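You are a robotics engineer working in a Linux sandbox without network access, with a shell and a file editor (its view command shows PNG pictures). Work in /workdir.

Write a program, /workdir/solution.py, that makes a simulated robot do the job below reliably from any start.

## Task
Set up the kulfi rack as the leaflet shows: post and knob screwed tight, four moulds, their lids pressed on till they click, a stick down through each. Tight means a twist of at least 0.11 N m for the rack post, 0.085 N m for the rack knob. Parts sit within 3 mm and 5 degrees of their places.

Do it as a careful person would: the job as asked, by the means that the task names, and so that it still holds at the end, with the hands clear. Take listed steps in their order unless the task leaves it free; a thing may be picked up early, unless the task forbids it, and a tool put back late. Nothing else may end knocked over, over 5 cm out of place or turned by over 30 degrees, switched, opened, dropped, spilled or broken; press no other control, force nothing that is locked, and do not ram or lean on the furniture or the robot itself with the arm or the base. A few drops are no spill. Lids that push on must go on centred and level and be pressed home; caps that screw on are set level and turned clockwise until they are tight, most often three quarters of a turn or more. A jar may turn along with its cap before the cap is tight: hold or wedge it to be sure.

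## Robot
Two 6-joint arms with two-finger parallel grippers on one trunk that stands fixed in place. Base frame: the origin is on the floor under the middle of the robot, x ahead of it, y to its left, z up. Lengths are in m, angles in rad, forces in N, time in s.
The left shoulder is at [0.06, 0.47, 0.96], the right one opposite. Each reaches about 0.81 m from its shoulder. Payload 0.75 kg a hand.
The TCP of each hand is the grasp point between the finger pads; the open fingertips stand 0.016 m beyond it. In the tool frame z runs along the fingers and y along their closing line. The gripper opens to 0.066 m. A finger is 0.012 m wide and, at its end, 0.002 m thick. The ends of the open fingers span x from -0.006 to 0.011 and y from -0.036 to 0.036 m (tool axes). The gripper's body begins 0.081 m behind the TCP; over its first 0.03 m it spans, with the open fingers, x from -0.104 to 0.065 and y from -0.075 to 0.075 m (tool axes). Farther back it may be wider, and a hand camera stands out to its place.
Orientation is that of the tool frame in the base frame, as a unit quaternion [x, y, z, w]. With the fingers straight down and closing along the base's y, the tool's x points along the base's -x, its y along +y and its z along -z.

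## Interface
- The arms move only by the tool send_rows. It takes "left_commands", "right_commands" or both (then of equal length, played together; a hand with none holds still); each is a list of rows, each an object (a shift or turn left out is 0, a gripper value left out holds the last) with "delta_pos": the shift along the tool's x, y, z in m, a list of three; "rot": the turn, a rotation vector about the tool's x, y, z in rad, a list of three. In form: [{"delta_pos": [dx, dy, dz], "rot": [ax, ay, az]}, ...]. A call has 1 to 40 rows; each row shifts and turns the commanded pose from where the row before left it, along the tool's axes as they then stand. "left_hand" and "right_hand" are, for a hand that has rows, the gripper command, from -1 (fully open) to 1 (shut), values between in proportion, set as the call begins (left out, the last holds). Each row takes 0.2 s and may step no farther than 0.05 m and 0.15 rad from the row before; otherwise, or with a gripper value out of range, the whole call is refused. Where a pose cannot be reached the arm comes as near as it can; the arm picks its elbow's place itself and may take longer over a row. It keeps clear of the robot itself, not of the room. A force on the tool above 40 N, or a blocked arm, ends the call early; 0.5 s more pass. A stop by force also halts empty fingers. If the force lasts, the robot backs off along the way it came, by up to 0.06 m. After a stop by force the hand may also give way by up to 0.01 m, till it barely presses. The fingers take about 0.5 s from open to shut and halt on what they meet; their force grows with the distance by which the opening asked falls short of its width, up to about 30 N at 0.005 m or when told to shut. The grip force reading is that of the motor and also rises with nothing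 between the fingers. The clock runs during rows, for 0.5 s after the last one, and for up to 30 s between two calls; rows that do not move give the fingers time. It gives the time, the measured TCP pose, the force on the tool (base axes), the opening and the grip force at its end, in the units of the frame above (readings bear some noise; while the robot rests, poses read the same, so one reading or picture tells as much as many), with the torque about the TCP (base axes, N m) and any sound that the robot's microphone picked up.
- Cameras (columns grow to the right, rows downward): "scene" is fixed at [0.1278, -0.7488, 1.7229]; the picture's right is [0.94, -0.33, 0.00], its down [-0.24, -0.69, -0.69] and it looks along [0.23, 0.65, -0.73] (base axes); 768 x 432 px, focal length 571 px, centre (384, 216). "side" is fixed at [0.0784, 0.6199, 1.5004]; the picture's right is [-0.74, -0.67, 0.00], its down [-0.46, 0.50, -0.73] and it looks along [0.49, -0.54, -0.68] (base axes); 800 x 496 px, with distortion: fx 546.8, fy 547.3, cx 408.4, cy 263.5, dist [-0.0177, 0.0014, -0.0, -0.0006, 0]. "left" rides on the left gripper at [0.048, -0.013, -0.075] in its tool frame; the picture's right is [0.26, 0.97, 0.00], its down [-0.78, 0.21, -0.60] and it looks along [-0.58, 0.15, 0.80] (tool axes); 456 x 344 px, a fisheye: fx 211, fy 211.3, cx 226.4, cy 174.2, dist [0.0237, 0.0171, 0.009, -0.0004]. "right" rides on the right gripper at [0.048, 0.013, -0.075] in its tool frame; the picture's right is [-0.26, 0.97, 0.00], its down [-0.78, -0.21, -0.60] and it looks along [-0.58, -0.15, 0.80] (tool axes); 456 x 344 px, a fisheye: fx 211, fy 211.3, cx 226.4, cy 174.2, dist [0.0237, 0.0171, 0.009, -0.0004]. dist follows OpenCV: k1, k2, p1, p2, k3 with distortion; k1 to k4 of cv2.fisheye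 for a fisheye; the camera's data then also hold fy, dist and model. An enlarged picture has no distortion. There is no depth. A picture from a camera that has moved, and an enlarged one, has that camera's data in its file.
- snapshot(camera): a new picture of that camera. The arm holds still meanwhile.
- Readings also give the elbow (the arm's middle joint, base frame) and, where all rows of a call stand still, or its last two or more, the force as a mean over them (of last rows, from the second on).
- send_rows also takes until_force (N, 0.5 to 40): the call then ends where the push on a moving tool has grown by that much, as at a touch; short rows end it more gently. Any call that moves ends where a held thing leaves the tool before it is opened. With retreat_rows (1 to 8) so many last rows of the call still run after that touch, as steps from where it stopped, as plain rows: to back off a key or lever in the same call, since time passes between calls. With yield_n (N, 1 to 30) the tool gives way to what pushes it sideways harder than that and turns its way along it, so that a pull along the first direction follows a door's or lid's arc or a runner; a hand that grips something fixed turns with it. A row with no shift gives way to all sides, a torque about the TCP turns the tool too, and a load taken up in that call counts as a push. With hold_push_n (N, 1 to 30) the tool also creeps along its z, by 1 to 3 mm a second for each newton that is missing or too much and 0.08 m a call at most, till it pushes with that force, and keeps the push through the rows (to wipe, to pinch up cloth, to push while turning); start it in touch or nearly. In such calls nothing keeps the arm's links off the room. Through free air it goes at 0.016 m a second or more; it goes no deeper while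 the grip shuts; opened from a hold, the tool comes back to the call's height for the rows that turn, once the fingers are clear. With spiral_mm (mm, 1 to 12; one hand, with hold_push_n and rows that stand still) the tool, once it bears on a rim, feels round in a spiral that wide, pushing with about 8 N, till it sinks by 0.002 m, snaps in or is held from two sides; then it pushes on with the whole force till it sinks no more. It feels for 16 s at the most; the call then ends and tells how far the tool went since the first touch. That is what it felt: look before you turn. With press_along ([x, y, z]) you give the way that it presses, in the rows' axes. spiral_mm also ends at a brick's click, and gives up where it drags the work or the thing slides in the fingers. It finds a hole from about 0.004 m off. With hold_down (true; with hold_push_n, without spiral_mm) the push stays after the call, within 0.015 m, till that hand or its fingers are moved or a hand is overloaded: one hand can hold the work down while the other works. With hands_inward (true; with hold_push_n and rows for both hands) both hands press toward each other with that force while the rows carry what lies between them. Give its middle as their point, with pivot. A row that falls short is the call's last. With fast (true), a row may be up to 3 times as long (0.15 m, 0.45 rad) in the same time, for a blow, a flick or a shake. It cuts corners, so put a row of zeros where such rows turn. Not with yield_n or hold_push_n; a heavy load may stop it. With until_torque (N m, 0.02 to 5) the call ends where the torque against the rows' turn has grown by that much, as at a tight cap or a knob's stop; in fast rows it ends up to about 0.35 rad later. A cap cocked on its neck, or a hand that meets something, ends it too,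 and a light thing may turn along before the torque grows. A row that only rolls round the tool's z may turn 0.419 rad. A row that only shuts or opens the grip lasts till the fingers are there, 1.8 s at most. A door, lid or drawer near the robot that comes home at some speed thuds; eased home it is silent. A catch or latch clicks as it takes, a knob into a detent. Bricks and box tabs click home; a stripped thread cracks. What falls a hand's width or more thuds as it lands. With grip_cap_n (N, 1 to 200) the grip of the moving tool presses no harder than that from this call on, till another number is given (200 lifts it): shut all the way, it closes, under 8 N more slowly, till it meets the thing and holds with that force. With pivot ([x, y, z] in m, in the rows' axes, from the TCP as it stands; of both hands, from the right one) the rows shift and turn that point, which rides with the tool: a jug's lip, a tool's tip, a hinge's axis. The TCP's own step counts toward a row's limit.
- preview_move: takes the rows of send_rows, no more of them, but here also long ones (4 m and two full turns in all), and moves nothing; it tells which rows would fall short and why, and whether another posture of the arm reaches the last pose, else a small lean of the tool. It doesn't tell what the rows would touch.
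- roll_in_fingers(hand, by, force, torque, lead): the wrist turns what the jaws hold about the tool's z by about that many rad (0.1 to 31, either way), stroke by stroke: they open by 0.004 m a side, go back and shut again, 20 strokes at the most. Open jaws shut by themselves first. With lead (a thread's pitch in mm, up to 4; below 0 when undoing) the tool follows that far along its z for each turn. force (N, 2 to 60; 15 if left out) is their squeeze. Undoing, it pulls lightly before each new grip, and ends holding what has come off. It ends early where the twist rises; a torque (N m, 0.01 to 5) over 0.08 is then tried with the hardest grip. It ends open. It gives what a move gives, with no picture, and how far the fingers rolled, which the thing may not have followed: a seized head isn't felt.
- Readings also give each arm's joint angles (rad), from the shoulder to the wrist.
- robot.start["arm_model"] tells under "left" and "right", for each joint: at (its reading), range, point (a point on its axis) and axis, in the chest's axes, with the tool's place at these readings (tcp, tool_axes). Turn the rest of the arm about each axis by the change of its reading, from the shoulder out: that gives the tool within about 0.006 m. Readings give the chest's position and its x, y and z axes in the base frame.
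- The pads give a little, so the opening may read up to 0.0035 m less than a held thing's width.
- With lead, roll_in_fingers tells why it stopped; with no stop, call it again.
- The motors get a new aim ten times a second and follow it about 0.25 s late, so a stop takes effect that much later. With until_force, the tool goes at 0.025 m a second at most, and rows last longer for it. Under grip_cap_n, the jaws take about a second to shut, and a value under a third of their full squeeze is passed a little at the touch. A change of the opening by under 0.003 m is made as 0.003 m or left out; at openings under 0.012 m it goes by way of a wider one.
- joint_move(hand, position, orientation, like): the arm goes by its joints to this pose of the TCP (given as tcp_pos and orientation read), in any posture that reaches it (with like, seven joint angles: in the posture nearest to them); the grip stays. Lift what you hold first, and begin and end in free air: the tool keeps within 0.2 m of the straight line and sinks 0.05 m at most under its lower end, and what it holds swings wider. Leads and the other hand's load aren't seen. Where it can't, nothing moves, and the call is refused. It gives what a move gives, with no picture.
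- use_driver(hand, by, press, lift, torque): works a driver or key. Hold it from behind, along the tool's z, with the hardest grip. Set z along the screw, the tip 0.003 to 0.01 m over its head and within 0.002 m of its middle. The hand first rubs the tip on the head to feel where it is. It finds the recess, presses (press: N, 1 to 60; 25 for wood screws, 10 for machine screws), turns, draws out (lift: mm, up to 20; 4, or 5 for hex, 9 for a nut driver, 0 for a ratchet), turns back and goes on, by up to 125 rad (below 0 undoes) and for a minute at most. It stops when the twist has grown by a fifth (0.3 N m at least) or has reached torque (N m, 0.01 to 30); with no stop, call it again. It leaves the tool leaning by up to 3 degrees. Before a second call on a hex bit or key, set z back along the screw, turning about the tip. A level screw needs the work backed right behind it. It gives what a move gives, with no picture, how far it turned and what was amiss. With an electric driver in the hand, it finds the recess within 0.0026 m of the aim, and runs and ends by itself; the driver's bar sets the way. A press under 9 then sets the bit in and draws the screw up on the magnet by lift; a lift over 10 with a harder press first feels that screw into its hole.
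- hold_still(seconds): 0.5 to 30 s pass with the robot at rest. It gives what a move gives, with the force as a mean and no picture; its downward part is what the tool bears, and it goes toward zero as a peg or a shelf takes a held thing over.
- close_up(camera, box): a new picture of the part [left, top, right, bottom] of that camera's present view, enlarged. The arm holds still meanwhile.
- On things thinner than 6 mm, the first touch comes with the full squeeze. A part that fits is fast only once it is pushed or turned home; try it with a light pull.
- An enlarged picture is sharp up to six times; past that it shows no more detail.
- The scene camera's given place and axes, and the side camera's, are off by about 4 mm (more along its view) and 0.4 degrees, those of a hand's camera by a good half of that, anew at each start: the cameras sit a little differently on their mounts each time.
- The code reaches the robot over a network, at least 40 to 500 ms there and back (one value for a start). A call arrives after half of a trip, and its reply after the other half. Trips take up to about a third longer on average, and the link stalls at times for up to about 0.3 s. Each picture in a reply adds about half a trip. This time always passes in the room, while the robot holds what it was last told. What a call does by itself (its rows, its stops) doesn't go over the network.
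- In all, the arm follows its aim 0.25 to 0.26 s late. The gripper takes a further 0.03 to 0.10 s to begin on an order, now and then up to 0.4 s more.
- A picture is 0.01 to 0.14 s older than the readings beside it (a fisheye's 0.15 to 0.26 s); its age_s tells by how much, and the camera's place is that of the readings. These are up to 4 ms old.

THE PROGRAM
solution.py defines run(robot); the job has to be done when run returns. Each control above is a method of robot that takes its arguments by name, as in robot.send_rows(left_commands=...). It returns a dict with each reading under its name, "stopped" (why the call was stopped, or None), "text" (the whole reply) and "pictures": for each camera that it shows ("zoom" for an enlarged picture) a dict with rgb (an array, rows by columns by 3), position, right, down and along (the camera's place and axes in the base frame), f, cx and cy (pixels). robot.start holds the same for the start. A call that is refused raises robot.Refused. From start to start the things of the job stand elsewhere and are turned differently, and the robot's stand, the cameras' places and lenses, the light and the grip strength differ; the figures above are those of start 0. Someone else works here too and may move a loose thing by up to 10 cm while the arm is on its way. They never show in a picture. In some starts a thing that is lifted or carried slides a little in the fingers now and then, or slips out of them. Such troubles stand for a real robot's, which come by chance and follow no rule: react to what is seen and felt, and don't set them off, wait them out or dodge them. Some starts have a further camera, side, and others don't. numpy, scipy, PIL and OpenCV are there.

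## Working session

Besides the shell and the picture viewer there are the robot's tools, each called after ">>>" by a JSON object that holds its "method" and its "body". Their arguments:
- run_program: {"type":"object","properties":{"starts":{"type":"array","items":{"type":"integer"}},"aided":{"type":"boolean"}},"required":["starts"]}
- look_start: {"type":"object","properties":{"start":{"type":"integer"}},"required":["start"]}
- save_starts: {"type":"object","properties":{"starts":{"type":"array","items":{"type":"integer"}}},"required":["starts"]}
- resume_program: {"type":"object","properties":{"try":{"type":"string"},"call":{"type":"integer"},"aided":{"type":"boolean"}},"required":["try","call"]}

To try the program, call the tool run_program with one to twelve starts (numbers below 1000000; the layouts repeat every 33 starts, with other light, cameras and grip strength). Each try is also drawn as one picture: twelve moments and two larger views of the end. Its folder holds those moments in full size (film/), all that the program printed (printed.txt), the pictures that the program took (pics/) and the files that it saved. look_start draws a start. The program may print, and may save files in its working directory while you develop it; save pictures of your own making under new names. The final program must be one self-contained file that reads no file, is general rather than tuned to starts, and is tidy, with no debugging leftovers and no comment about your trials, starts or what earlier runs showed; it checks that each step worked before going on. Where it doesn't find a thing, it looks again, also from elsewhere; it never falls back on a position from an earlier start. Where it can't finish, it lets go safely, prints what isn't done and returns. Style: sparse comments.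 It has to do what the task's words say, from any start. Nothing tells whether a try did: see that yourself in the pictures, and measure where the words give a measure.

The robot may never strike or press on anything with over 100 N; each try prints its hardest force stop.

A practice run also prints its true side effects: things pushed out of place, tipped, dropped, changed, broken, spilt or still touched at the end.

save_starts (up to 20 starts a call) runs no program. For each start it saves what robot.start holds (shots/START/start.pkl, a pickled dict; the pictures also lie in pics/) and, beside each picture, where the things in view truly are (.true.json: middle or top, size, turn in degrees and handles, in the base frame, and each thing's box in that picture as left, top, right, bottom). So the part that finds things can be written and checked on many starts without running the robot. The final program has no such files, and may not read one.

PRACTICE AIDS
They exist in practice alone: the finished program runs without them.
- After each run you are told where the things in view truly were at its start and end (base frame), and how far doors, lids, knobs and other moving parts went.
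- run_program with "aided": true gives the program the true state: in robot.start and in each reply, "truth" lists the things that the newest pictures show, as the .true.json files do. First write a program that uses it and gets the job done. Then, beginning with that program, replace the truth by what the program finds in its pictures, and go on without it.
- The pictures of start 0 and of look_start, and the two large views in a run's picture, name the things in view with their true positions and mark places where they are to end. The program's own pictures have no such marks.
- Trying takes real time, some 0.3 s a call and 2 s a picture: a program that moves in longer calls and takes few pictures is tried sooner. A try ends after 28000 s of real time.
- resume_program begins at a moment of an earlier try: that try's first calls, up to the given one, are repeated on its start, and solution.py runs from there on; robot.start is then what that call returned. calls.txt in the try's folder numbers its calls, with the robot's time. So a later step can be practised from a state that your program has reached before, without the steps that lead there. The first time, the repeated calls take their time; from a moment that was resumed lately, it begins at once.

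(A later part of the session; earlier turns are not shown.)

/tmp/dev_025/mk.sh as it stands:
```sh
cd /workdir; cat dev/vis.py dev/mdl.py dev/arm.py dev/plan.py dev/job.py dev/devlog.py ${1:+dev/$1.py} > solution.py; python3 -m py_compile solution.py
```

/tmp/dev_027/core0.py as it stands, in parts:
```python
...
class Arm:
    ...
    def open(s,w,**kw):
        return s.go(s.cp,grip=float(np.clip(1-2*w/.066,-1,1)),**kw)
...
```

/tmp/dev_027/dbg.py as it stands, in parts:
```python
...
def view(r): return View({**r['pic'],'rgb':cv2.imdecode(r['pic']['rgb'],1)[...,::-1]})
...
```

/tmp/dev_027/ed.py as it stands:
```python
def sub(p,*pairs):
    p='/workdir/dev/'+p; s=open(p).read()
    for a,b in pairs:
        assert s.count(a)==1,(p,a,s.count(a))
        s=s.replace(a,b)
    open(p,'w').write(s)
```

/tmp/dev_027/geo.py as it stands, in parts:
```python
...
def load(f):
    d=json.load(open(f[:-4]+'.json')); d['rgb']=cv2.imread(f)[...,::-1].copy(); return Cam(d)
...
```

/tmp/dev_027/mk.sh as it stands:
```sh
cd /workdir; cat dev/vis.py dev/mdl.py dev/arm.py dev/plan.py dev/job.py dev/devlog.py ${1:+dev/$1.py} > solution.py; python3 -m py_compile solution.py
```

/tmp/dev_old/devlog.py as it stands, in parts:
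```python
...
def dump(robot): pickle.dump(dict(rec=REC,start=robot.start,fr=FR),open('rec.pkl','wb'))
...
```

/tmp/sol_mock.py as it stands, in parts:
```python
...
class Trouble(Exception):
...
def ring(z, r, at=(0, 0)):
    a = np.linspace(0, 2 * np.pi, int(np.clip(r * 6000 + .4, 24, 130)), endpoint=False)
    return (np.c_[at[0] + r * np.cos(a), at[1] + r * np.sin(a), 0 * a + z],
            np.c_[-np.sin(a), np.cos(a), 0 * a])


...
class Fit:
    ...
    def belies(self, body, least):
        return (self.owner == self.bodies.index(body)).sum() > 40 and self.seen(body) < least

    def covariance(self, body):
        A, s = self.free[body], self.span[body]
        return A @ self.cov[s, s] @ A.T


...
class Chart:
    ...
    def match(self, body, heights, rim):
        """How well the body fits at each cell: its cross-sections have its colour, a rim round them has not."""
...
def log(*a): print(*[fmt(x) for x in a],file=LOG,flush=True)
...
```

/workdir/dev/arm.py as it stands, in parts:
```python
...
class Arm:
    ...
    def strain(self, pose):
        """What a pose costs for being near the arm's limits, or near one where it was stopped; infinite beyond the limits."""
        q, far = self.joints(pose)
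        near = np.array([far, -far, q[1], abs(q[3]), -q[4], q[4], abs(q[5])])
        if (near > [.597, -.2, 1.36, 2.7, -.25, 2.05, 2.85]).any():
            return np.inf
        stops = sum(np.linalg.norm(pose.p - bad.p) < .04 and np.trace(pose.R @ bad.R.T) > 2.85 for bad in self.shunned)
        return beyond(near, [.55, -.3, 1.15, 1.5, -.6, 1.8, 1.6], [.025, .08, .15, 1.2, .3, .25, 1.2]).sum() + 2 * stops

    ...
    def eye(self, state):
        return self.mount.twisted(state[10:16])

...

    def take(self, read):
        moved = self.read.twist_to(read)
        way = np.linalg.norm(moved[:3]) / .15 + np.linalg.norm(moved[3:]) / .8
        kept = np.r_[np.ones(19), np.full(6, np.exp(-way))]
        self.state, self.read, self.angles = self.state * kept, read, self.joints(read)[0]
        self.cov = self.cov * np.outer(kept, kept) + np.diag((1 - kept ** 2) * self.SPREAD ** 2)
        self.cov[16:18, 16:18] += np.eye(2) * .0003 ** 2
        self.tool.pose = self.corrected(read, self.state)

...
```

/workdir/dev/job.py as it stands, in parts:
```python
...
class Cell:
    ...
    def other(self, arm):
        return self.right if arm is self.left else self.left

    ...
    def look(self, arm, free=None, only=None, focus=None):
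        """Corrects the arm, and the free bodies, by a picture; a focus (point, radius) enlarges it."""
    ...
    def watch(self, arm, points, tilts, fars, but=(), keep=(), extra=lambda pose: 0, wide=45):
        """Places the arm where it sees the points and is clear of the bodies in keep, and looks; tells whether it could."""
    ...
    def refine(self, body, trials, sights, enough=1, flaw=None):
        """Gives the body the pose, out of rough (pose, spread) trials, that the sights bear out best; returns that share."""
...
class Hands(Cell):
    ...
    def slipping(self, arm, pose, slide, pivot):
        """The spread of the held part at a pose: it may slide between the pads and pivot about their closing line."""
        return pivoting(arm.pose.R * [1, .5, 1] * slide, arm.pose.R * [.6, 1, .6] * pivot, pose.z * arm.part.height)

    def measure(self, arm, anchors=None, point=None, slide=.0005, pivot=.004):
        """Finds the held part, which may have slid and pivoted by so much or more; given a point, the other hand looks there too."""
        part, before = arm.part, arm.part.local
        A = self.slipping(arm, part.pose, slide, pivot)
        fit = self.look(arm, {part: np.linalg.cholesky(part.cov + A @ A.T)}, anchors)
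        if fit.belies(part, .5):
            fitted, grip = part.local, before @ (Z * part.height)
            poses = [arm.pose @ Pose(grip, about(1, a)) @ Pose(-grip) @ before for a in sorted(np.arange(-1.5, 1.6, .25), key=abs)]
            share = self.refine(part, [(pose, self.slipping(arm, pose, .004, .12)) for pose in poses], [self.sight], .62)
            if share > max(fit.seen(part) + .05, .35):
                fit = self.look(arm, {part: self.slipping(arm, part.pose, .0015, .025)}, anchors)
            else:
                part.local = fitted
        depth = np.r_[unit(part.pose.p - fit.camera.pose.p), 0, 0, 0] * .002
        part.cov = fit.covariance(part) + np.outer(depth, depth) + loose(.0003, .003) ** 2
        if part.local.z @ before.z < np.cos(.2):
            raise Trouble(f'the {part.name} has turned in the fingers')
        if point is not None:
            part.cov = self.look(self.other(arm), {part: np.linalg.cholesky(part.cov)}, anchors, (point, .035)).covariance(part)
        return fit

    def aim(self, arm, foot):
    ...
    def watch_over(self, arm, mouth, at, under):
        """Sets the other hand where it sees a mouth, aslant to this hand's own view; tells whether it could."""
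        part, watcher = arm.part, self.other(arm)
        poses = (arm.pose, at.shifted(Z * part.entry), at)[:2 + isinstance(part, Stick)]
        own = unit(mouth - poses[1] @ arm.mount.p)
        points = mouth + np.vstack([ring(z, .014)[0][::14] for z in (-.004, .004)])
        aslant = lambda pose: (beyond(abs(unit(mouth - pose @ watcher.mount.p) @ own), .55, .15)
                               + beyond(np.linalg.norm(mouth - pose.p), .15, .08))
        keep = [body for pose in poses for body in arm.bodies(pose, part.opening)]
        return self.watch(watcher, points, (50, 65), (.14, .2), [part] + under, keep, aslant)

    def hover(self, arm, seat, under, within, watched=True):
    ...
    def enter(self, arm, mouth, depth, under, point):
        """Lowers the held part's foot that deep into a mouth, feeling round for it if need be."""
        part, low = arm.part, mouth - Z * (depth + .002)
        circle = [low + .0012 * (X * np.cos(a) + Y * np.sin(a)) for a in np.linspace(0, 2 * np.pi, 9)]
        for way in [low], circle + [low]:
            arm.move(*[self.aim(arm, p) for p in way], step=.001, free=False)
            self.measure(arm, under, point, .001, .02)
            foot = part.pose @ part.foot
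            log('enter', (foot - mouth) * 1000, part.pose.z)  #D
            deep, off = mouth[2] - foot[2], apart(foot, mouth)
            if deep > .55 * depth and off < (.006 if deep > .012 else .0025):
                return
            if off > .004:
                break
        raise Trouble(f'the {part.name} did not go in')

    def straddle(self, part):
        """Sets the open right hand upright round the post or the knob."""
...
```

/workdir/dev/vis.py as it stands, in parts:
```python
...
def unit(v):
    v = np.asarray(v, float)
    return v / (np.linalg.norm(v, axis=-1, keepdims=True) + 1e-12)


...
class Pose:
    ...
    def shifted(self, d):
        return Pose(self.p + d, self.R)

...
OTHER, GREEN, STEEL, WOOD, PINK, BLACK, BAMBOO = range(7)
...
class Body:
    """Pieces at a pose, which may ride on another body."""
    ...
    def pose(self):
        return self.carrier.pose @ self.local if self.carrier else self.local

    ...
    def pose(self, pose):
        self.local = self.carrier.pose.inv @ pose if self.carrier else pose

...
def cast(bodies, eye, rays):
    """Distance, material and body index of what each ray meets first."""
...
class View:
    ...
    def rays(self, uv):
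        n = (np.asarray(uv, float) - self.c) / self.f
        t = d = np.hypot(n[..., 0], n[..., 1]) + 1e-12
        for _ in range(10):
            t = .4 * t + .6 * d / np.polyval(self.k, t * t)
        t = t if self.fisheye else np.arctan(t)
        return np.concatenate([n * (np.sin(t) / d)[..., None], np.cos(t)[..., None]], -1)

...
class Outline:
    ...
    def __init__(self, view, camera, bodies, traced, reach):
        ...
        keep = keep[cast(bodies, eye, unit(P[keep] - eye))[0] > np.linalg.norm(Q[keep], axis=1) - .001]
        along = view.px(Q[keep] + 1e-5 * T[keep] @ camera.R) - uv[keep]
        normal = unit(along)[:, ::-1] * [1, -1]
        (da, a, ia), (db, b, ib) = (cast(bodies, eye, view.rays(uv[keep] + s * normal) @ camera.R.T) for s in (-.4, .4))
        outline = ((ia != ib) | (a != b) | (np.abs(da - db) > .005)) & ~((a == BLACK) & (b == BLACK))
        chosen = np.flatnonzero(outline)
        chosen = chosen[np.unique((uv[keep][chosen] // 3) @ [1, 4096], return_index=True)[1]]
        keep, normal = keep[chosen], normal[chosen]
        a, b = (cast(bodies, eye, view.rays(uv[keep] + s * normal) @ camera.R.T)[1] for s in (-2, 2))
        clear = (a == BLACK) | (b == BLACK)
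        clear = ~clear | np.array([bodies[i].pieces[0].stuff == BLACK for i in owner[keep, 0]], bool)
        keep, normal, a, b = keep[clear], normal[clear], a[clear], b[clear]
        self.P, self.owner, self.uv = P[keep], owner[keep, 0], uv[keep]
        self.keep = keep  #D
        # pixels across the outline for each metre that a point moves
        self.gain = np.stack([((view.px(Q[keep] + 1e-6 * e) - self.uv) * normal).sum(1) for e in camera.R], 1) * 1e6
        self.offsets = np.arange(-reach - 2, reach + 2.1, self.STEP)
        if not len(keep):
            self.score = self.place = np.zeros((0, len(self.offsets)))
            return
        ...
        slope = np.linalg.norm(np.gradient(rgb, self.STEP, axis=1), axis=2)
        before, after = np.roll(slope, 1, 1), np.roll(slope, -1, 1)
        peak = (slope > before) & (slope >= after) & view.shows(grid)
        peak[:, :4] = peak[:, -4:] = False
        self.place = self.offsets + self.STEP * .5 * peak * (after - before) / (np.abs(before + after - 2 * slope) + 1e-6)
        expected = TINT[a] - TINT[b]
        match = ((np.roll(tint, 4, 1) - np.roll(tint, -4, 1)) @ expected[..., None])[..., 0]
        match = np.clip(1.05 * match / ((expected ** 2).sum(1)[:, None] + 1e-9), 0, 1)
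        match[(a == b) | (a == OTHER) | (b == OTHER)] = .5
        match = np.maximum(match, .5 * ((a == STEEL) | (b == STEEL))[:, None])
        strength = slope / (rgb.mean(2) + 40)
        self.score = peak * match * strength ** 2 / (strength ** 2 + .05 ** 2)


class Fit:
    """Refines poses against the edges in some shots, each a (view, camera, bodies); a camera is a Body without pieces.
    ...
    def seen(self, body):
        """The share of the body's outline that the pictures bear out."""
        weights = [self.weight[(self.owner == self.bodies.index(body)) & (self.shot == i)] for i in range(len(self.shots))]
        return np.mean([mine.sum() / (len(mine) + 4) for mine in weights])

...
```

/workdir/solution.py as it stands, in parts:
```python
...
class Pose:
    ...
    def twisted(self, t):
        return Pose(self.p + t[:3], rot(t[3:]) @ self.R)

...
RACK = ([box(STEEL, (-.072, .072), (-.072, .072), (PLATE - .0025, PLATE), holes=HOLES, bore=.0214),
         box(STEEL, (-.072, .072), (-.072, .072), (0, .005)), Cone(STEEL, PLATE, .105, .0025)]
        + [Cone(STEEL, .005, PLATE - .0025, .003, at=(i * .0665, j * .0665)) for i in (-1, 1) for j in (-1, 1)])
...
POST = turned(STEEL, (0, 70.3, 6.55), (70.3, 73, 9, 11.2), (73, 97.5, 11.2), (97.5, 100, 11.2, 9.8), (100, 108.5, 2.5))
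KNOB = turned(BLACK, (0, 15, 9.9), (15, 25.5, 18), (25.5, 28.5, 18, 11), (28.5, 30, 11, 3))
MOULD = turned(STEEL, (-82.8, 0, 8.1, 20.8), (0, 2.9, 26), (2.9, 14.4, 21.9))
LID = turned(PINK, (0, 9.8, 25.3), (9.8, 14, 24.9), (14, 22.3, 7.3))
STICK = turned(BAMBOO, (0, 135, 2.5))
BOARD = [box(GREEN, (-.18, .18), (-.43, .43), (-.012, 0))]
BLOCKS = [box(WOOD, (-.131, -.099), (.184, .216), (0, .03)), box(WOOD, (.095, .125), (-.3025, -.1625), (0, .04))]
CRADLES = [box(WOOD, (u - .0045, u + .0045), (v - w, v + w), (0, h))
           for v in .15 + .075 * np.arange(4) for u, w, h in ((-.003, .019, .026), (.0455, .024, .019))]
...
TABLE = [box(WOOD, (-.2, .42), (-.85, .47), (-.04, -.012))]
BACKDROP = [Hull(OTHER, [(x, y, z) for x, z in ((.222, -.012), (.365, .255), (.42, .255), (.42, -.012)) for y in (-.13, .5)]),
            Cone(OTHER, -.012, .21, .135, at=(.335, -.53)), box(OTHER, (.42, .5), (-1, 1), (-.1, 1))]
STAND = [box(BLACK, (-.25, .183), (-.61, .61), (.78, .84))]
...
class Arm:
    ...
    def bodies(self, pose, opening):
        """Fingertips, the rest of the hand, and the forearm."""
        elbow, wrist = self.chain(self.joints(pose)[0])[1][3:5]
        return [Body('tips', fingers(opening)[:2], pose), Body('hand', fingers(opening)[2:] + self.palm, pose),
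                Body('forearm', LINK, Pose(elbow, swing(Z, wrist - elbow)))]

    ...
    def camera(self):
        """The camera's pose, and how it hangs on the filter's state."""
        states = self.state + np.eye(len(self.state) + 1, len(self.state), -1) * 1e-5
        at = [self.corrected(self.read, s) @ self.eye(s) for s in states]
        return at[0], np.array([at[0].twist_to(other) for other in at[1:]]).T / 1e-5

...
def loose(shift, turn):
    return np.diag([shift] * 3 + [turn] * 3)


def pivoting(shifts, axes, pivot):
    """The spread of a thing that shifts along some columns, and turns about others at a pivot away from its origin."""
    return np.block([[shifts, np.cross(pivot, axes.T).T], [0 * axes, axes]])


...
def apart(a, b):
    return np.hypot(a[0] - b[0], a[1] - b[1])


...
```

```bash
cd /workdir; python3 - <<'EOF'
import re,glob,collections
for f in sorted(glob.glob('runs/02[57]_*/log.txt')):
    c=collections.Counter(); n=0
    L=open(f).read().split('\n')
    for i,l in enumerate(L):
        m=re.match(r'pic (\d+) (\w) zoom.*\((\w+) <.*> (\d+) ([\d.]+)\)$',l)
        if m and L[i+1].startswith('over'):
            n+=1
            if int(m[4])*float(m[5])<15: c[m[3]+m[2]]+=1; last=m[1]
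    print(f[5:-8],n,dict(c),last if c else '',sum('watch' in l and 'inf' in l for l in L))
EOF
cat dev/m.py; python3 - <<'EOF'
import pickle,cv2,numpy as np
R=pickle.load(open('/tmp/mock/9/rec.pkl','rb'))['rec']; ims=[cv2.resize(cv2.imdecode(R[i]['pic']['rgb'],1),(456,400)) for i in (158,162)]
R=pickle.load(open('/tmp/mock/17/rec.pkl','rb'))['rec']; ims+=[cv2.resize(cv2.imdecode(R[i]['pic']['rgb'],1),(456,400)) for i in (200,)]
cv2.imwrite('/tmp/a.png',np.hstack(ims))
EOF
```

```text
025_start1 39 {'lidl': 1, 'stickl': 5} 257 0
025_start13 31 {'stickl': 3} 264 0
025_start14 0 {}  0
025_start144 0 {}  0
025_start16 36 {'stickl': 3} 186 0
025_start17 48 {}  0
025_start4 45 {'stickl': 3} 284 0
025_start42 12 {}  0
025_start53 0 {}  0
025_start62 31 {}  0
025_start7 43 {}  0
025_start8 0 {}  0
027_start1001 30 {}  0
027_start1008 66 {'stickl': 8} 282 0
027_start1009 40 {}  0
027_start1011 40 {}  0
027_start1012 34 {}  0
027_start1014 38 {}  0
027_start1015 56 {}  0
027_start1016 45 {}  0
027_start1018 42 {}  0
027_start1020 44 {}  0
027_start995 42 {'stickl': 2} 221 0
027_start996 26 {}  0
# m.py out cols width run:idx ...
import sys,pickle,glob,cv2,numpy as np
sys.path.insert(0,'/workdir/dev'); from mont import mont
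cols,w=int(sys.argv[1]),int(sys.argv[2]); ims=[];lab=[];C={}
for a in sys.argv[3:]:
    run,idx=a.split(':'); D=C.setdefault(run,None) or pickle.load(open(glob.glob(f'/workdir/runs/{run}/rec.pkl')[0],'rb')); C[run]=D
    for i in idx.split(','):
        o=i.endswith('o'); i=int(i.rstrip('o')); r=D['rec'][i]; im=cv2.imdecode(r['pic']['rgb'],1); k=w/im.shape[1]; im=cv2.resize(im,None,fx=k,fy=k,interpolation=cv2.INTER_CUBIC)
        if o:
            for u,q in zip((r['uv']+.5)*k-.5,r['w']): cv2.circle(im,(int(u[0]*16),int(u[1]*16)),10,(255,0,0) if q>.5 else (0,0,255),-1,cv2.LINE_AA,4)
        ims.append(im); lab.append(f'{run[9:]}:{i}')
mont(ims,cols,w,'/tmp/a.png',lab)
```

View /tmp/a.png

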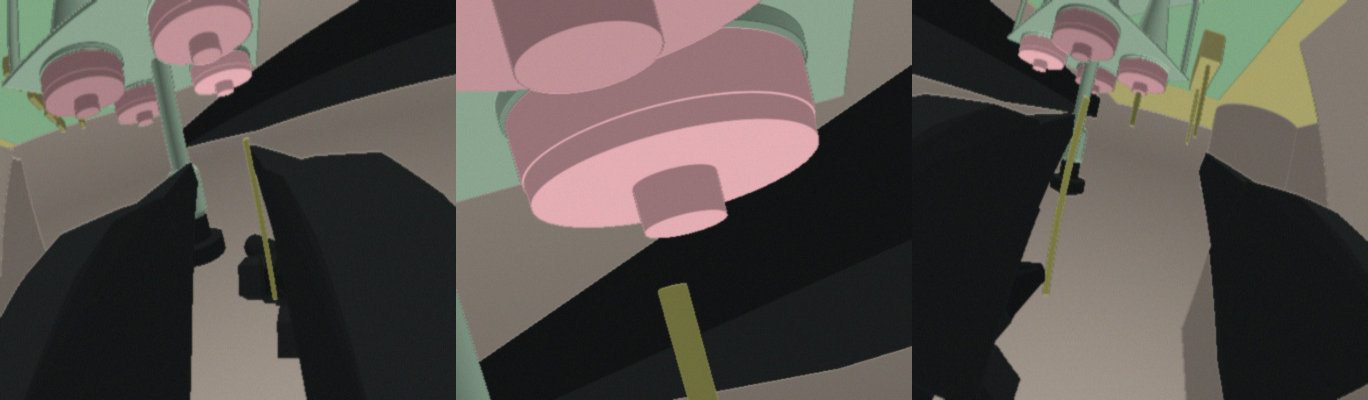

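```bash
cd /workdir; python3 dev/m.py 3 400 027_start1008:282o 025_start1:257o 025_start13:264o 025_start16:186o 025_start4:284o 027_start995:221o; grep -h '^pic 282 ' runs/027_start1008/log.txt; grep -h '^pic 257 ' runs/025_start1/log.txt;  grep -h '^pic 264 ' runs/025_start13/log.txt; grep -h '^pic 186 ' runs/025_start16/log.txt; grep -h '^pic 284 ' runs/025_start4/log.txt; grep -h '^pic 221 ' runs/027_start995/log.txt
```

```text
pic 282 l zoom [0 0 -0.1] [0 0 0] 268 0.47 (stick <[359.7 -161.5 869.7] z[-0.005 -0.02 1.0]> 79 0.16)
pic 257 l zoom [0 0.2 0] [0 0 0] 153 0.55 (stick <[333.1 -102.1 885.1] z[-0.124 0.096 0.988]> 45 0.32)
pic 264 l zoom [-0.1 -0.1 0] [0 0 0] 110 0.64 (stick <[329.1 -88.8 869.0] z[-0.005 0.007 1.0]> 23 0.63)
pic 186 l zoom [-0.3 0.1 0] [0 0 0] 273 0.48 (stick <[426.7 -88.8 876.2] z[-0.0 0.006 1.0]> 72 0.13)
pic 284 l zoom [0 -0.1 0] [0 0 0] 158 0.66 (stick <[310.0 -67.6 872.5] z[0.01 -0.02 1.0]> 13 0.57)
pic 221 l zoom [0.1 0.1 0] [0 0 0] 189 0.58 (stick <[301.3 -110.2 880.1] z[-0.008 0.004 1.0]> 27 0.43)
```

View /tmp/a.png

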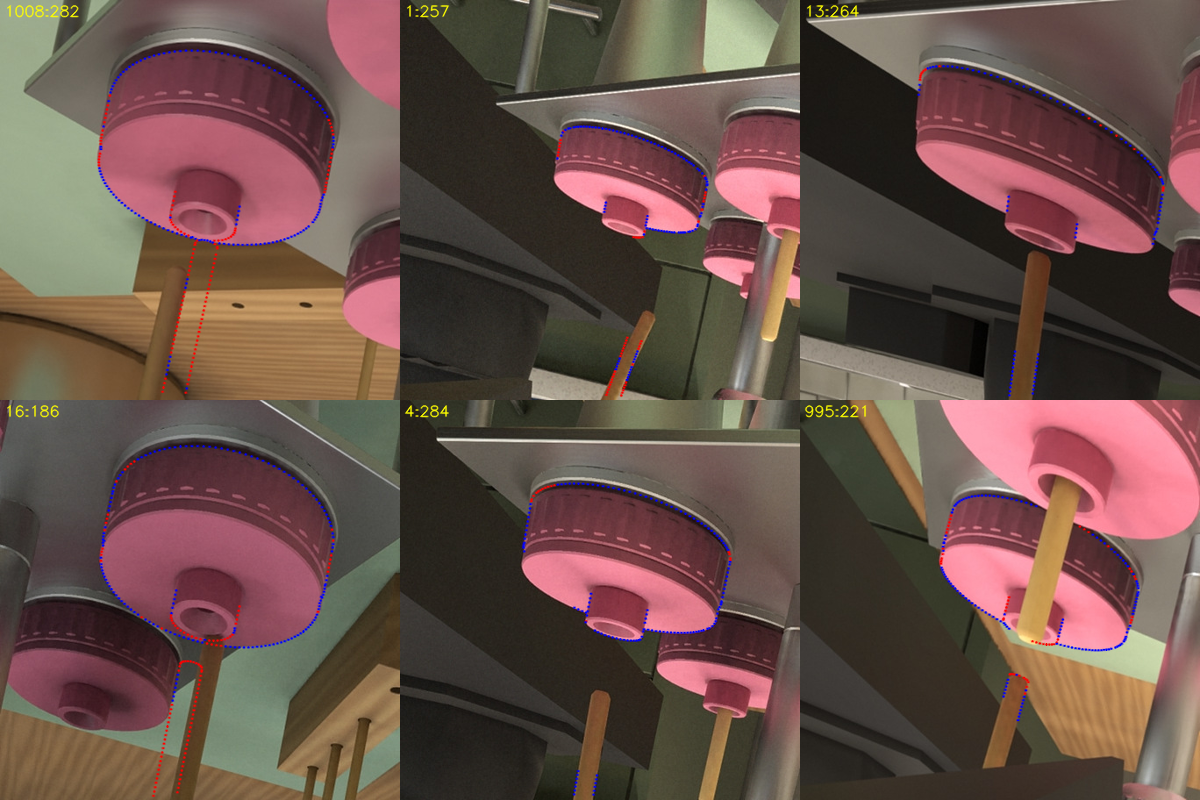

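```bash
cd /workdir; cp solution.py /tmp/old_sol.py; cat > /tmp/e.py <<'EOF'
exec(open('/workdir/dev/ed.py').read())
sub('vis.py',
("""        a, b = (cast(bodies, eye, view.rays(uv[keep] + s * normal) @ camera.R.T)[1] for s in (-2, 2))
        clear = (a == BLACK) | (b == BLACK)
        clear = ~clear | np.array([bodies[i].pieces[0].stuff == BLACK for i in owner[keep, 0]], bool)
""","""        (da, a, _), (db, b, _) = (cast(bodies, eye, view.rays(uv[keep] + s * normal) @ camera.R.T) for s in (-2, 2))
        by_hand = ((a == BLACK) & (da < db + .08)) | ((b == BLACK) & (db < da + .08))
        clear = ~by_hand | np.array([bodies[i].pieces[0].stuff == BLACK for i in owner[keep, 0]], bool)
"""),
("""        match[(a == b) | (a == OTHER) | (b == OTHER)] = .5
""","""        match[(a == b) | (a == OTHER) | (b == OTHER) | np.isin([a, b], (WOOD, BAMBOO)).all(0)] = .5
"""))
EOF
python3 /tmp/e.py; sh dev/mk.sh; cat > dev/z1.py <<'EOF'
# refit recorded watcher close-ups of sticks from shifted priors: python3 z1.py solution.py
import sys,os,glob,re,pickle
os.chdir('/tmp'); exec(open(sys.argv[1]).read())
P=dict(board=BOARD,table=TABLE,blocks=BLOCKS,cradles=CRADLES,backdrop=BACKDROP,stand=STAND,rack=RACK,post=POST,knob=KNOB,mould=MOULD,lid=LID,stick=STICK)
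out=[]
for d in sorted(glob.glob('/workdir/runs/02[57]_*')):
    L=open(d+'/log.txt').read().split('\n'); R=None; k=0
    for i,l in enumerate(L):
        m=re.match(r'pic (\d+) (\w) zoom.*\(stick <\[(.*?)\].*> (\d+) ([\d.]+)\)$',l)
        if not (m and L[i+1].startswith('over')): continue
        k+=1
        if k%5 and float(m[5])>.3: continue
        R=R or pickle.load(open(d+'/rec.pkl','rb'))['rec']; n=int(m[1]); r=R[n]; pic=dict(r['pic']); pic['rgb']=cv2.imdecode(pic['rgb'],1)[...,::-1]; view=View(pic)
        B=[Body(nm,P[nm],Pose(p,Q)) for nm,p,Q in r['bodies'] if nm in P]; at=np.array(m[3].split(),float)/1000
        st=min([b for b in B if b.name=='stick'],key=lambda b:np.linalg.norm(b.pose.p-at)); lid=min([b for b in B if b.name=='lid'],key=lambda b:apart(b.pose.p,at))
        way=unit(st.pose.p-R[n-1]['eye'][0]); p0=st.pose; res=[]
        for s in (-.005,0,.005):
            st.pose=p0.shifted(way*s); dep=np.r_[way,0,0,0]*DEP if 'DEP' in globals() else np.r_[way,0,0,0]*.002
            cam=Body('c',[],Pose(*r['eye']))
            f=Fit([(view,cam,B)],{cam:loose(.0005,.001),st:np.linalg.cholesky(np.outer(dep,dep)+loose(.0005,.004)**2)},[st,lid])
            res.append(((st.pose.p-p0.p)@way*1000,f.seen(st),(f.owner==B.index(st)).sum()))
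        out.append((d[14:],n,float(m[5]),np.array(res)))
pickle.dump(out,open(sys.argv[2],'wb'))
A=np.array([o[3] for o in out]); sp=np.ptp(A[:,:,0],axis=1)
print(len(out),'spread>1.5mm',(sp>1.5).sum(),'>3',(sp>3).sum(),'median share',np.median(A[:,:,1]),'low',(A[:,:,1]<.3).sum(),'few',(A[:,1,2]<30).sum())
for o in out:
    if o[2]<.3: print(o[0],o[1],o[2],' | '.join(f'{a:.1f} {b:.2f}' for a,b,c in o[3]))
EOF
export OMP_NUM_THREADS=1; python3 dev/z1.py /tmp/old_sol.py /tmp/z_old.pkl > /tmp/z_old.txt & python3 dev/z1.py /workdir/solution.py /tmp/z_new.pkl > /tmp/z_new.txt; wait; paste /tmp/z_old.txt <(sed -E 's/^02[^ ]+ [0-9]+ [0-9.]+//' /tmp/z_new.txt)
```

```text
73 spread>1.5mm 66 >3 59 median share 0.578976613682834 low 48 few 2	73 spread>1.5mm 64 >3 54 median share 0.580653355618408 low 47 few 0
025_start1 241 0.14 -5.0 0.11 | 1.1 0.12 | 5.3 0.12	 -5.3 0.07 | 1.0 0.07 | 5.6 0.06
025_start1 243 0.11 -5.7 0.10 | 0.1 0.10 | 3.9 0.10	 -5.8 0.05 | 0.1 0.04 | 4.8 0.03
025_start1 249 0.14 -5.0 0.11 | 0.1 0.14 | 6.4 0.13	 -3.8 0.08 | 0.1 0.08 | 6.8 0.07
025_start1 251 0.12 -5.1 0.07 | 0.0 0.13 | 6.3 0.13	 -4.5 0.05 | 0.2 0.06 | 6.2 0.05
025_start16 182 0.05 -7.0 0.61 | -0.0 0.00 | 5.8 0.04	 -4.3 0.04 | -0.1 0.05 | 5.6 0.06
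025_start16 184 0.06 -6.4 0.69 | -0.1 0.03 | 5.8 0.09	 -5.2 0.02 | 0.0 0.06 | 6.7 0.17
025_start16 186 0.13 -5.5 0.04 | 0.7 0.09 | 4.4 0.13	 -5.3 0.05 | 1.1 0.16 | 4.5 0.22
027_start1008 232 0.23 -5.3 0.57 | -1.1 0.47 | 7.3 0.27	 -5.3 0.57 | -1.1 0.47 | 7.3 0.29
027_start1008 236 0.17 -5.0 0.01 | 3.2 0.22 | 7.4 0.17	 -5.0 0.01 | 3.2 0.22 | 7.4 0.17
027_start1008 238 0.22 -5.2 0.00 | 0.4 0.18 | 7.5 0.16	 -5.2 0.00 | 0.4 0.18 | 7.6 0.17
027_start1008 240 0.22 -5.5 0.07 | 3.4 0.23 | 7.5 0.23	 -5.6 0.06 | 3.5 0.23 | 7.5 0.24
027_start1008 268 0.18 -5.0 0.01 | 2.3 0.11 | 5.6 0.22	 -5.0 0.01 | 2.1 0.11 | 5.6 0.22
027_start1008 274 0.07 -3.1 0.05 | 0.2 0.08 | 4.5 0.01	 -3.1 0.14 | -0.8 0.21 | 1.6 0.15
027_start1008 276 0.06 -4.1 0.04 | 0.1 0.06 | 7.7 0.06	 -5.3 0.17 | 0.3 0.19 | 1.5 0.18
027_start1008 278 0.06 -10.3 0.36 | -0.0 0.06 | 3.9 0.08	 -8.9 0.52 | 1.2 0.20 | 3.0 0.24
027_start1008 280 0.1 -4.4 0.05 | 0.0 0.11 | 4.5 0.02	 -9.9 0.51 | 0.1 0.25 | 0.1 0.25
027_start1008 282 0.16 -4.8 0.05 | 0.0 0.16 | 1.6 0.11	 -1.7 0.25 | 0.1 0.29 | 1.6 0.21
```

```bash
cd /workdir; grep -E '^pic (22[6-9]|23[0-8]|27[1-9]|28[0-6]) ' runs/027_start1008/log.txt | cut -c1-135;  grep -E '^pic (17[7-9]|18[0-8]) ' runs/025_start16/log.txt | cut -c1-135; python3 dev/m.py 4 340 027_start1008:229o,231o,232o,236o,273o,274o 025_start16:181o,182o
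```

```text
pic 226 r  [-0.9 1.4 0.9] [0.1 0 0] 612 0.65 (stick <[575.0 -264.2 741.8] z[0.001 0.003 1.0]> 59 0.69)
pic 227 r  [0.2 -0.6 0.1] [0 0 0] 539 0.65 (stick <[574.8 -264.1 741.7] z[0.003 0.001 1.0]> 77 0.74)
pic 228 r  [-0.3 0.4 0] [0 0 0] 671 0.67 (stick <[576.8 -260.5 797.9] z[-0.004 0.004 1.0]> 78 0.83)
pic 229 r  [-1 1 0.6] [-0.1 0.1 0.1] 519 0.64 (stick <[439.7 -133.2 893.7] z[0.002 0.011 1.0]> 77 0.85)
pic 230 l  [0.5 0.2 0.1] [0 0 0] 728 0.62
pic 231 r  [-1.6 -0.2 -0.1] [0 0 0] 126 0.83 (stick <[422.4 -130.0 874.1] z[0.014 0.02 1.0]> 83 0.82)
pic 232 l zoom [-0.6 -0.1 0] [0 0 0] 248 0.2 (stick <[422.3 -129.6 873.3] z[0.013 0.024 1.0]> 70 0.23)
pic 233 r  [-0.3 0 0] [0 0 0] 125 0.81 (stick <[425.4 -127.1 876.0] z[0.001 0.022 1.0]> 85 0.82)
pic 234 l zoom [0.4 -0.1 0] [0 0 0] 251 0.23 (stick <[424.3 -124.8 872.0] z[0.001 0.022 1.0]> 76 0.35)
pic 235 r  [-0.1 0.2 0] [0 0 0] 129 0.79 (stick <[426.3 -126.3 873.1] z[0.0 0.022 1.0]> 83 0.8)
pic 236 l zoom [-0.2 -0.2 0] [0 0 0] 252 0.17 (stick <[425.5 -124.6 870.5] z[0.002 0.021 1.0]> 76 0.17)
pic 237 r  [0 0 0] [0 0 0] 124 0.8 (stick <[426.7 -126.3 870.6] z[0.001 0.022 1.0]> 85 0.78)
pic 238 l zoom [-0.3 -0.4 0] [0 0 0] 260 0.18 (stick <[426.3 -124.8 867.7] z[0.002 0.02 1.0]> 83 0.22)
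pic 271 r  [1.2 -1 1.3] [-0.1 0.1 -0.1] 675 0.67 (stick <[358.2 -185.3 896.6] z[0.002 0.037 0.999]> 63 0.75)
pic 272 l  [0 1 1] [-0.1 0.1 -0.5] 861 0.63
pic 273 r  [0.2 0.2 0.1] [0 0 0] 104 0.73 (stick <[360.1 -161.0 882.1] z[-0.005 -0.012 1.0]> 71 0.68)
pic 274 l zoom [0.2 0 0] [0 0 0] 252 0.49 (stick <[360.1 -160.8 881.9] z[-0.005 -0.012 1.0]> 54 0.07)
pic 275 r  [0 0 0] [0 0 0] 111 0.76 (stick <[360.3 -160.3 876.7] z[-0.007 -0.016 1.0]> 77 0.73)
pic 276 l zoom [0.1 0.1 -0.2] [0 0 0] 261 0.48 (stick <[360.2 -160.6 877.2] z[-0.007 -0.018 1.0]> 64 0.06)
pic 277 r  [0 0 0] [0 0 0] 119 0.75 (stick <[360.3 -161.6 873.0] z[-0.005 -0.014 1.0]> 80 0.69)
pic 278 l zoom [0 -0.2 -0.1] [0 0 0] 268 0.47 (stick <[360.3 -161.8 873.1] z[-0.005 -0.012 1.0]> 71 0.06)
pic 279 r  [0.1 0 -0.1] [0 0 0] 119 0.73 (stick <[361.0 -162.3 870.0] z[-0.002 -0.009 1.0]> 81 0.68)
pic 280 l zoom [-0.1 -0.2 -0.1] [0 0 0] 271 0.47 (stick <[361.1 -161.5 869.3] z[-0.004 -0.015 1.0]> 78 0.1)
pic 281 r  [-0.1 -0.1 -0.1] [0 0 0] 125 0.77 (stick <[359.5 -161.8 868.0] z[-0.004 -0.013 1.0]> 85 0.74)
pic 282 l zoom [0 0 -0.1] [0 0 0] 268 0.47 (stick <[359.7 -161.5 869.7] z[-0.005 -0.02 1.0]> 79 0.16)
pic 283 r  [-0.1 0.1 -0.2] [0 0 0] 124 0.75 (stick <[359.7 -157.1 850.5] z[-0.005 -0.033 0.999]> 75 0.74)
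pic 284 l zoom [-0.1 0.5 -0.1] [0 0 0] 263 0.45 (stick <[359.7 -157.5 851.1] z[-0.006 -0.036 0.999]> 85 0.1)
pic 285 r  [0.2 -0.4 0.9] [0 0.2 0] 641 0.69 (stick <[354.3 -181.4 901.0] z[0.01 0.038 0.999]> 68 0.81)
pic 286 l  [0 0.3 0.3] [0 0 -0.1] 883 0.63
pic 177 r  [0 -0.1 -0.2] [0 -0.1 0.1] 524 0.74 (stick <[531.5 -248.1 741.7] z[-0.021 0.011 1.0]> 98 0.71)
pic 178 r  [-0.9 -0.3 0.3] [0 0 0] 427 0.74 (stick <[516.3 -253.5 794.8] z[0.007 0.041 0.999]> 92 0.72)
pic 179 r  [1.7 1.7 0.9] [-0.1 0.1 0] 162 0.8 (stick <[444.5 -76.6 900.7] z[0.011 -0.019 1.0]> 44 0.83)
pic 180 l  [1.9 -0.6 -1] [-0.1 0.4 -0.2] 753 0.66
pic 181 r  [0 0 0] [0 0 0] 94 0.89 (stick <[429.0 -91.5 884.1] z[-0.006 0.007 1.0]> 94 0.85)
pic 182 l zoom [0 -1 0.6] [0 -0.1 -0.1] 254 0.49 (stick <[429.9 -93.5 884.8] z[-0.012 0.022 1.0]> 53 0.05)
pic 183 r  [0 0 0] [0 0 0] 94 0.88 (stick <[428.1 -91.5 879.1] z[-0.017 0.03 0.999]> 94 0.84)
pic 184 l zoom [-0.1 0.1 -0.1] [0 0 0] 264 0.48 (stick <[428.6 -92.6 879.6] z[-0.02 0.038 0.999]> 62 0.06)
pic 185 r  [0 0 0] [0 0 0] 92 0.86 (stick <[427.4 -90.1 877.1] z[-0.003 0.012 1.0]> 92 0.83)
pic 186 l zoom [-0.3 0.1 0] [0 0 0] 273 0.48 (stick <[426.7 -88.8 876.2] z[-0.0 0.006 1.0]> 72 0.13)
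pic 187 r  [0 0 0] [0 0 0] 92 0.86 (stick <[425.5 -83.9 867.2] z[0.005 -0.014 1.0]> 92 0.82)
pic 188 l zoom [-0.1 0.5 0] [0 0 0] 290 0.47 (stick <[426.0 -85.6 866.3] z[-0.016 0.022 1.0]> 100 0.2)
```

View /tmp/a.png

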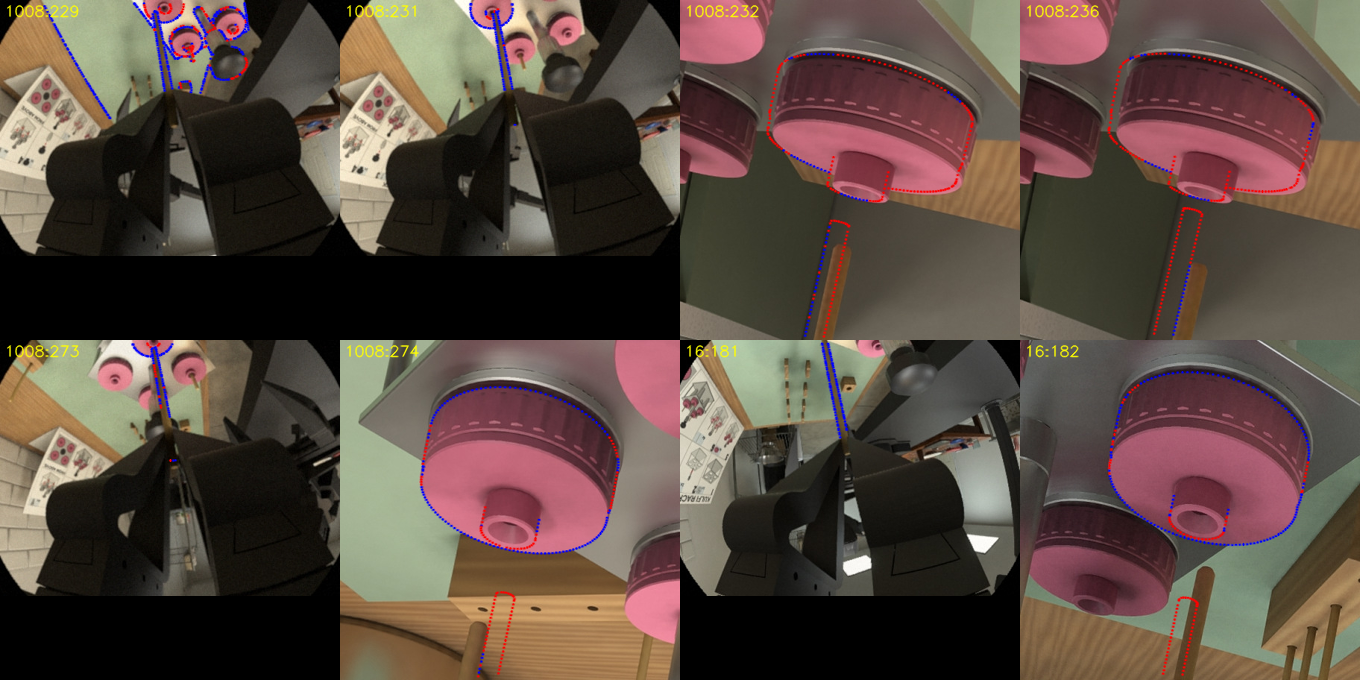

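```bash
cd /workdir; cat > dev/z2.py <<'EOF'
import sys,os,glob,re,pickle
os.chdir('/tmp'); exec(open('/workdir/solution.py').read())
P=dict(board=BOARD,table=TABLE,blocks=BLOCKS,cradles=CRADLES,backdrop=BACKDROP,stand=STAND,rack=RACK,post=POST,knob=KNOB,mould=MOULD,lid=LID,stick=STICK)
MODE=sys.argv[1]; out=[]; rng=np.random.default_rng(0); ims=[]
for d in sorted(glob.glob('/workdir/runs/02[57]_*')):
    L=open(d+'/log.txt').read().split('\n'); R=None; k=0
    for i,l in enumerate(L):
        m=re.match(r'pic (\d+) (\w) zoom.*\(stick <\[(.*?)\].*> (\d+) ([\d.]+)\)$',l)
        if not (m and L[i+1].startswith('over')): continue
        k+=1; bad=float(m[5])<.3
        if k%5 and not bad: continue
        R=R or pickle.load(open(d+'/rec.pkl','rb'))['rec']; n=int(m[1]); r=R[n]; pic=dict(r['pic']); pic['rgb']=cv2.imdecode(pic['rgb'],1)[...,::-1]; view=View(pic)
        B=[Body(nm,P[nm],Pose(p,Q)) for nm,p,Q in r['bodies'] if nm in P]; at=np.array(m[3].split(),float)/1000
        st=min([b for b in B if b.name=='stick'],key=lambda b:np.linalg.norm(b.pose.p-at)); lid=min([b for b in B if b.name=='lid'],key=lambda b:apart(b.pose.p,at))
        cam=Body('c',[],Pose(*r['eye'])); f=Fit([(view,cam,B)],{cam:loose(.0012,.002)},[lid]); ls=f.seen(lid)
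        H=R[n-1]['hand'][1]; p0=st.pose; res=[]
        slip=lambda pose,s,p: pivoting(H*[1,.5,1]*s,H*[.6,1,.6]*p,pose.z*.123)
        right=unit(np.cross(p0.p-cam.pose.p,Z))
        for s in ([0] if bad else [0,1,1]):
            q=p0.twisted(slip(p0,.003,.04)@rng.normal(0,1,6)*s)
            if MODE=='a': trials=[(q,slip(q,.003,.04))]
            if MODE=='b': trials=[(q.shifted(Z*z),slip(q,.002,.05)) for z in (0,-.005,.005)]
            if MODE=='c': trials=[(q.shifted(right*x+Z*z),slip(q,.002,.025)) for z in (0,-.005,.005) for x in (0,-.005,.005)]
            F=[]
            for st.pose,A in trials:
                c=Body('c',[],cam.pose); f=Fit([(view,c,B)],{st:A},[st]); st.pose=st.pose; f=Fit([(view,c,B)],{st:slip(q,.003,.01)},[st]) if MODE!='c' else f
                F.append((f.seen(st),st.pose))
            sh,q=max(F,key=lambda t:t[0]); res.append((sh,(q.p-p0.p)@right*1000,(q.p-p0.p)[2]*1000))
        out.append((d[14:],n,bad,ls,res))
G=np.array([r for o in out if not o[2] for r in o[4][1:]]); G0=np.array([o[4][0] for o in out if not o[2]])
print(MODE,len(G),'lat ok',(abs(G[:,1])<1.5).mean().round(2),'z ok',(abs(G[:,2])<2).mean().round(2),'| unshifted lat',(abs(G0[:,1])<1.5).mean().round(2),'z',(abs(G0[:,2])<2).mean().round(2),round(time.process_time()))
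for o in out:
    if o[2]: print(o[0][4:],o[1],f'lid {o[3]:.2f}',' '.join(f'{a:.2f}' for a in o[4][0]))
EOF
export OMP_NUM_THREADS=1; for m in a b; do python3 dev/z2.py $m > /tmp/z_$m.txt & done; wait; python3 dev/z2.py c > /tmp/z_c.txt; head -qn1 /tmp/z_[abc].txt; paste <(tail -n+2 /tmp/z_a.txt) <(tail -n+2 /tmp/z_b.txt | cut -d' ' -f5-) <(tail -n+2 /tmp/z_c.txt | cut -d' ' -f5-)
```

```text
a 112 lat ok 0.98 z ok 0.7 | unshifted lat 1.0 z 0.82 21
b 112 lat ok 0.99 z ok 0.71 | unshifted lat 1.0 z 0.79 55
c 112 lat ok 1.0 z ok 0.78 | unshifted lat 1.0 z 0.75 86
start1 241 lid 0.65 0.07 5.08 -0.12	0.09 -0.36 4.80	0.11 -12.87 -4.66
start1 243 lid 0.63 0.18 -21.27 -3.51	0.19 -21.10 6.69	0.09 -11.22 -5.01
start1 249 lid 0.64 0.26 -17.60 5.63	0.30 -17.70 5.73	0.27 -17.31 5.80
start1 251 lid 0.63 0.24 -19.34 -3.69	0.24 -19.55 -3.62	0.23 -18.48 -1.82
start16 182 lid 0.61 0.66 -2.91 -2.23	0.70 -3.01 -8.22	0.69 -2.89 -0.98
start16 184 lid 0.61 0.71 -2.82 -2.75	0.74 -2.85 -3.59	0.71 -2.92 -6.45
start16 186 lid 0.60 0.73 -3.93 -3.82	0.76 -3.99 -8.46	0.75 -3.94 -7.54
start1008 232 lid 0.67 0.60 -0.85 5.14	0.60 -0.86 5.22	0.60 -0.79 5.46
start1008 236 lid 0.69 0.23 3.47 -0.94	0.57 -2.82 11.80	0.38 -2.88 5.11
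start1008 238 lid 0.67 0.34 -2.80 -1.53	0.34 -2.87 -1.17	0.33 -2.94 -0.77
start1008 240 lid 0.68 0.32 2.49 4.66	0.36 2.43 7.49	0.43 -2.69 5.33
start1008 268 lid 0.68 0.37 -2.82 -6.10	0.58 -2.87 9.96	0.41 -2.91 5.18
start1008 274 lid 0.60 0.40 5.07 3.82	0.40 5.15 3.79	0.47 5.21 7.67
start1008 276 lid 0.61 0.53 5.05 6.69	0.54 5.12 6.46	0.52 5.00 7.38
start1008 278 lid 0.61 0.39 4.48 -3.72	0.52 4.86 6.41	0.51 4.82 6.89
start1008 280 lid 0.61 0.41 4.76 -0.78	0.51 5.05 8.14	0.52 5.04 8.14
start1008 282 lid 0.61 0.41 4.82 -0.57	0.50 5.06 6.54	0.50 5.03 7.04
```

```bash
cd /workdir; python3 - <<'EOF'
import re,glob,collections,numpy as np
D=collections.defaultdict(list)
for f in sorted(glob.glob('runs/02[57]_*/log.txt')):
    L=open(f).read().split('\n')
    for i,l in enumerate(L):
        m=re.match(r'pic (\d+) (\w) zoom.*\((\w+) <[^(]*> (\d+) ([\d.]+)\)$',l)
        if m and L[i+1][:4] in('over','ente'): D[m[3],L[i+1][:4]].append((float(m[5]),int(m[4])))
for k,v in sorted(D.items()): v=np.array(v); print(k,len(v),np.percentile(v[:,0],[2,5,10,25,50]).round(2),np.percentile(v[:,1],[2,50]))
EOF
```

```text
('knob', 'ente') 22 [0.5  0.51 0.53 0.55 0.57] [75.78 91.5 ]
('knob', 'over') 65 [0.42 0.49 0.51 0.56 0.59] [60.56 86.  ]
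('lid', 'ente') 93 [0.37 0.5  0.52 0.59 0.65] [ 63.68 137.  ]
('lid', 'over') 329 [0.47 0.48 0.52 0.57 0.62] [ 51.56 134.  ]
('post', 'ente') 21 [0.44 0.47 0.48 0.51 0.57] [ 99.2 105. ]
('post', 'over') 72 [0.47 0.49 0.5  0.52 0.57] [58.26 77.5 ]
('stick', 'ente') 95 [0.19 0.22 0.52 0.62 0.67] [32.92 78.  ]
('stick', 'over') 322 [0.11 0.23 0.43 0.57 0.62] [24. 70.]
```

```bash
cd /workdir; cat > /tmp/e.py <<'EOF'
exec(open('/workdir/dev/ed.py').read())
sub('job.py',
("""            part.cov = self.look(self.other(arm), {part: np.linalg.cholesky(part.cov)}, anchors, (point, .035)).covariance(part)
        return fit
""","""            self.cross_check(arm, anchors, point)
        return fit

    def cross_check(self, arm, anchors, point):
        \"\"\"Finds the held part near a point with the other hand's camera, searching wider if it isn't where it is thought to be.\"\"\"
        part, watcher = arm.part, self.other(arm)
        fit = self.look(watcher, {part: np.linalg.cholesky(part.cov)}, anchors, (point, .035))
        if fit.belies(part, .42):
            fitted = part.local
            if self.refine(part, [(part.pose, self.slipping(arm, part.pose, .003, .04))], [self.sight]) > fit.seen(part) + .1:
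                fit = self.look(watcher, {part: self.slipping(arm, part.pose, .003, .01)}, anchors, (point, .035))
            else:
                part.local = fitted
        part.cov = fit.covariance(part)
"""),
("""        points = mouth + np.vstack([ring(z, .014)[0][::14] for z in (-.004, .004)])
""","""        points = mouth + np.vstack([ring(z, .014)[0][::14] for z in (-.004, .004)] + [Z * .01, Z * .02])
"""),
("""        return self.watch(watcher, points, (50, 65), (.14, .2), [part] + under, keep, aslant)
""","""        if not self.watch(watcher, points, (50, 65), (.14, .2), [part] + under, keep, aslant):
            return False
        watcher.mistrust(.0012)
        self.look(watcher, only=under, focus=(mouth, .05))
        return True
"""),
("""                break
        raise Trouble(f'the {part.name} did not go in')
""","""                break
        for each in self.arms:
            each.shunned.append(each.pose)
        raise Trouble(f'the {part.name} did not go in')
"""))
sub('arm.py',
("""    def take(self, read):
""","""    def mistrust(self, shift):
        self.cov[19:22, 19:22] += np.eye(3) * shift ** 2

    def take(self, read):
"""),
("or near one where it was stopped;","or near one where it has failed;"))
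EOF
python3 /tmp/e.py; sh dev/mk.sh; sh dev/mockall.sh 9 17 3 21; tail -n 6 /tmp/mock/{3,9,17,21}.out
```

```text
==> /tmp/mock/3.out <==
post: tight at 0.25 N m
knob: tight at 0.25 N m
stick 2: the stick did not go in
The kulfi rack is set up.
MOCK 3 placed 14 t 1125 cpu 54 pics 210 hits 0

==> /tmp/mock/9.out <==
post: tight at 0.25 N m
knob: tight at 0.25 N m
The kulfi rack is set up.
MOCK 9 placed 13 t 1179 cpu 72 pics 215 hits 0

==> /tmp/mock/17.out <==
post: tight at 0.25 N m
knob: tight at 0.25 N m
The kulfi rack is set up.
MOCK 17 placed 14 t 1069 cpu 69 pics 195 hits 0

==> /tmp/mock/21.out <==
post: tight at 0.25 N m
knob: tight at 0.25 N m
stick 1: the stick is not where it was
stick 1: the stick did not go in
The kulfi rack is set up.
MOCK 21 placed 14 t 1198 cpu 61 pics 229 hits 0
```

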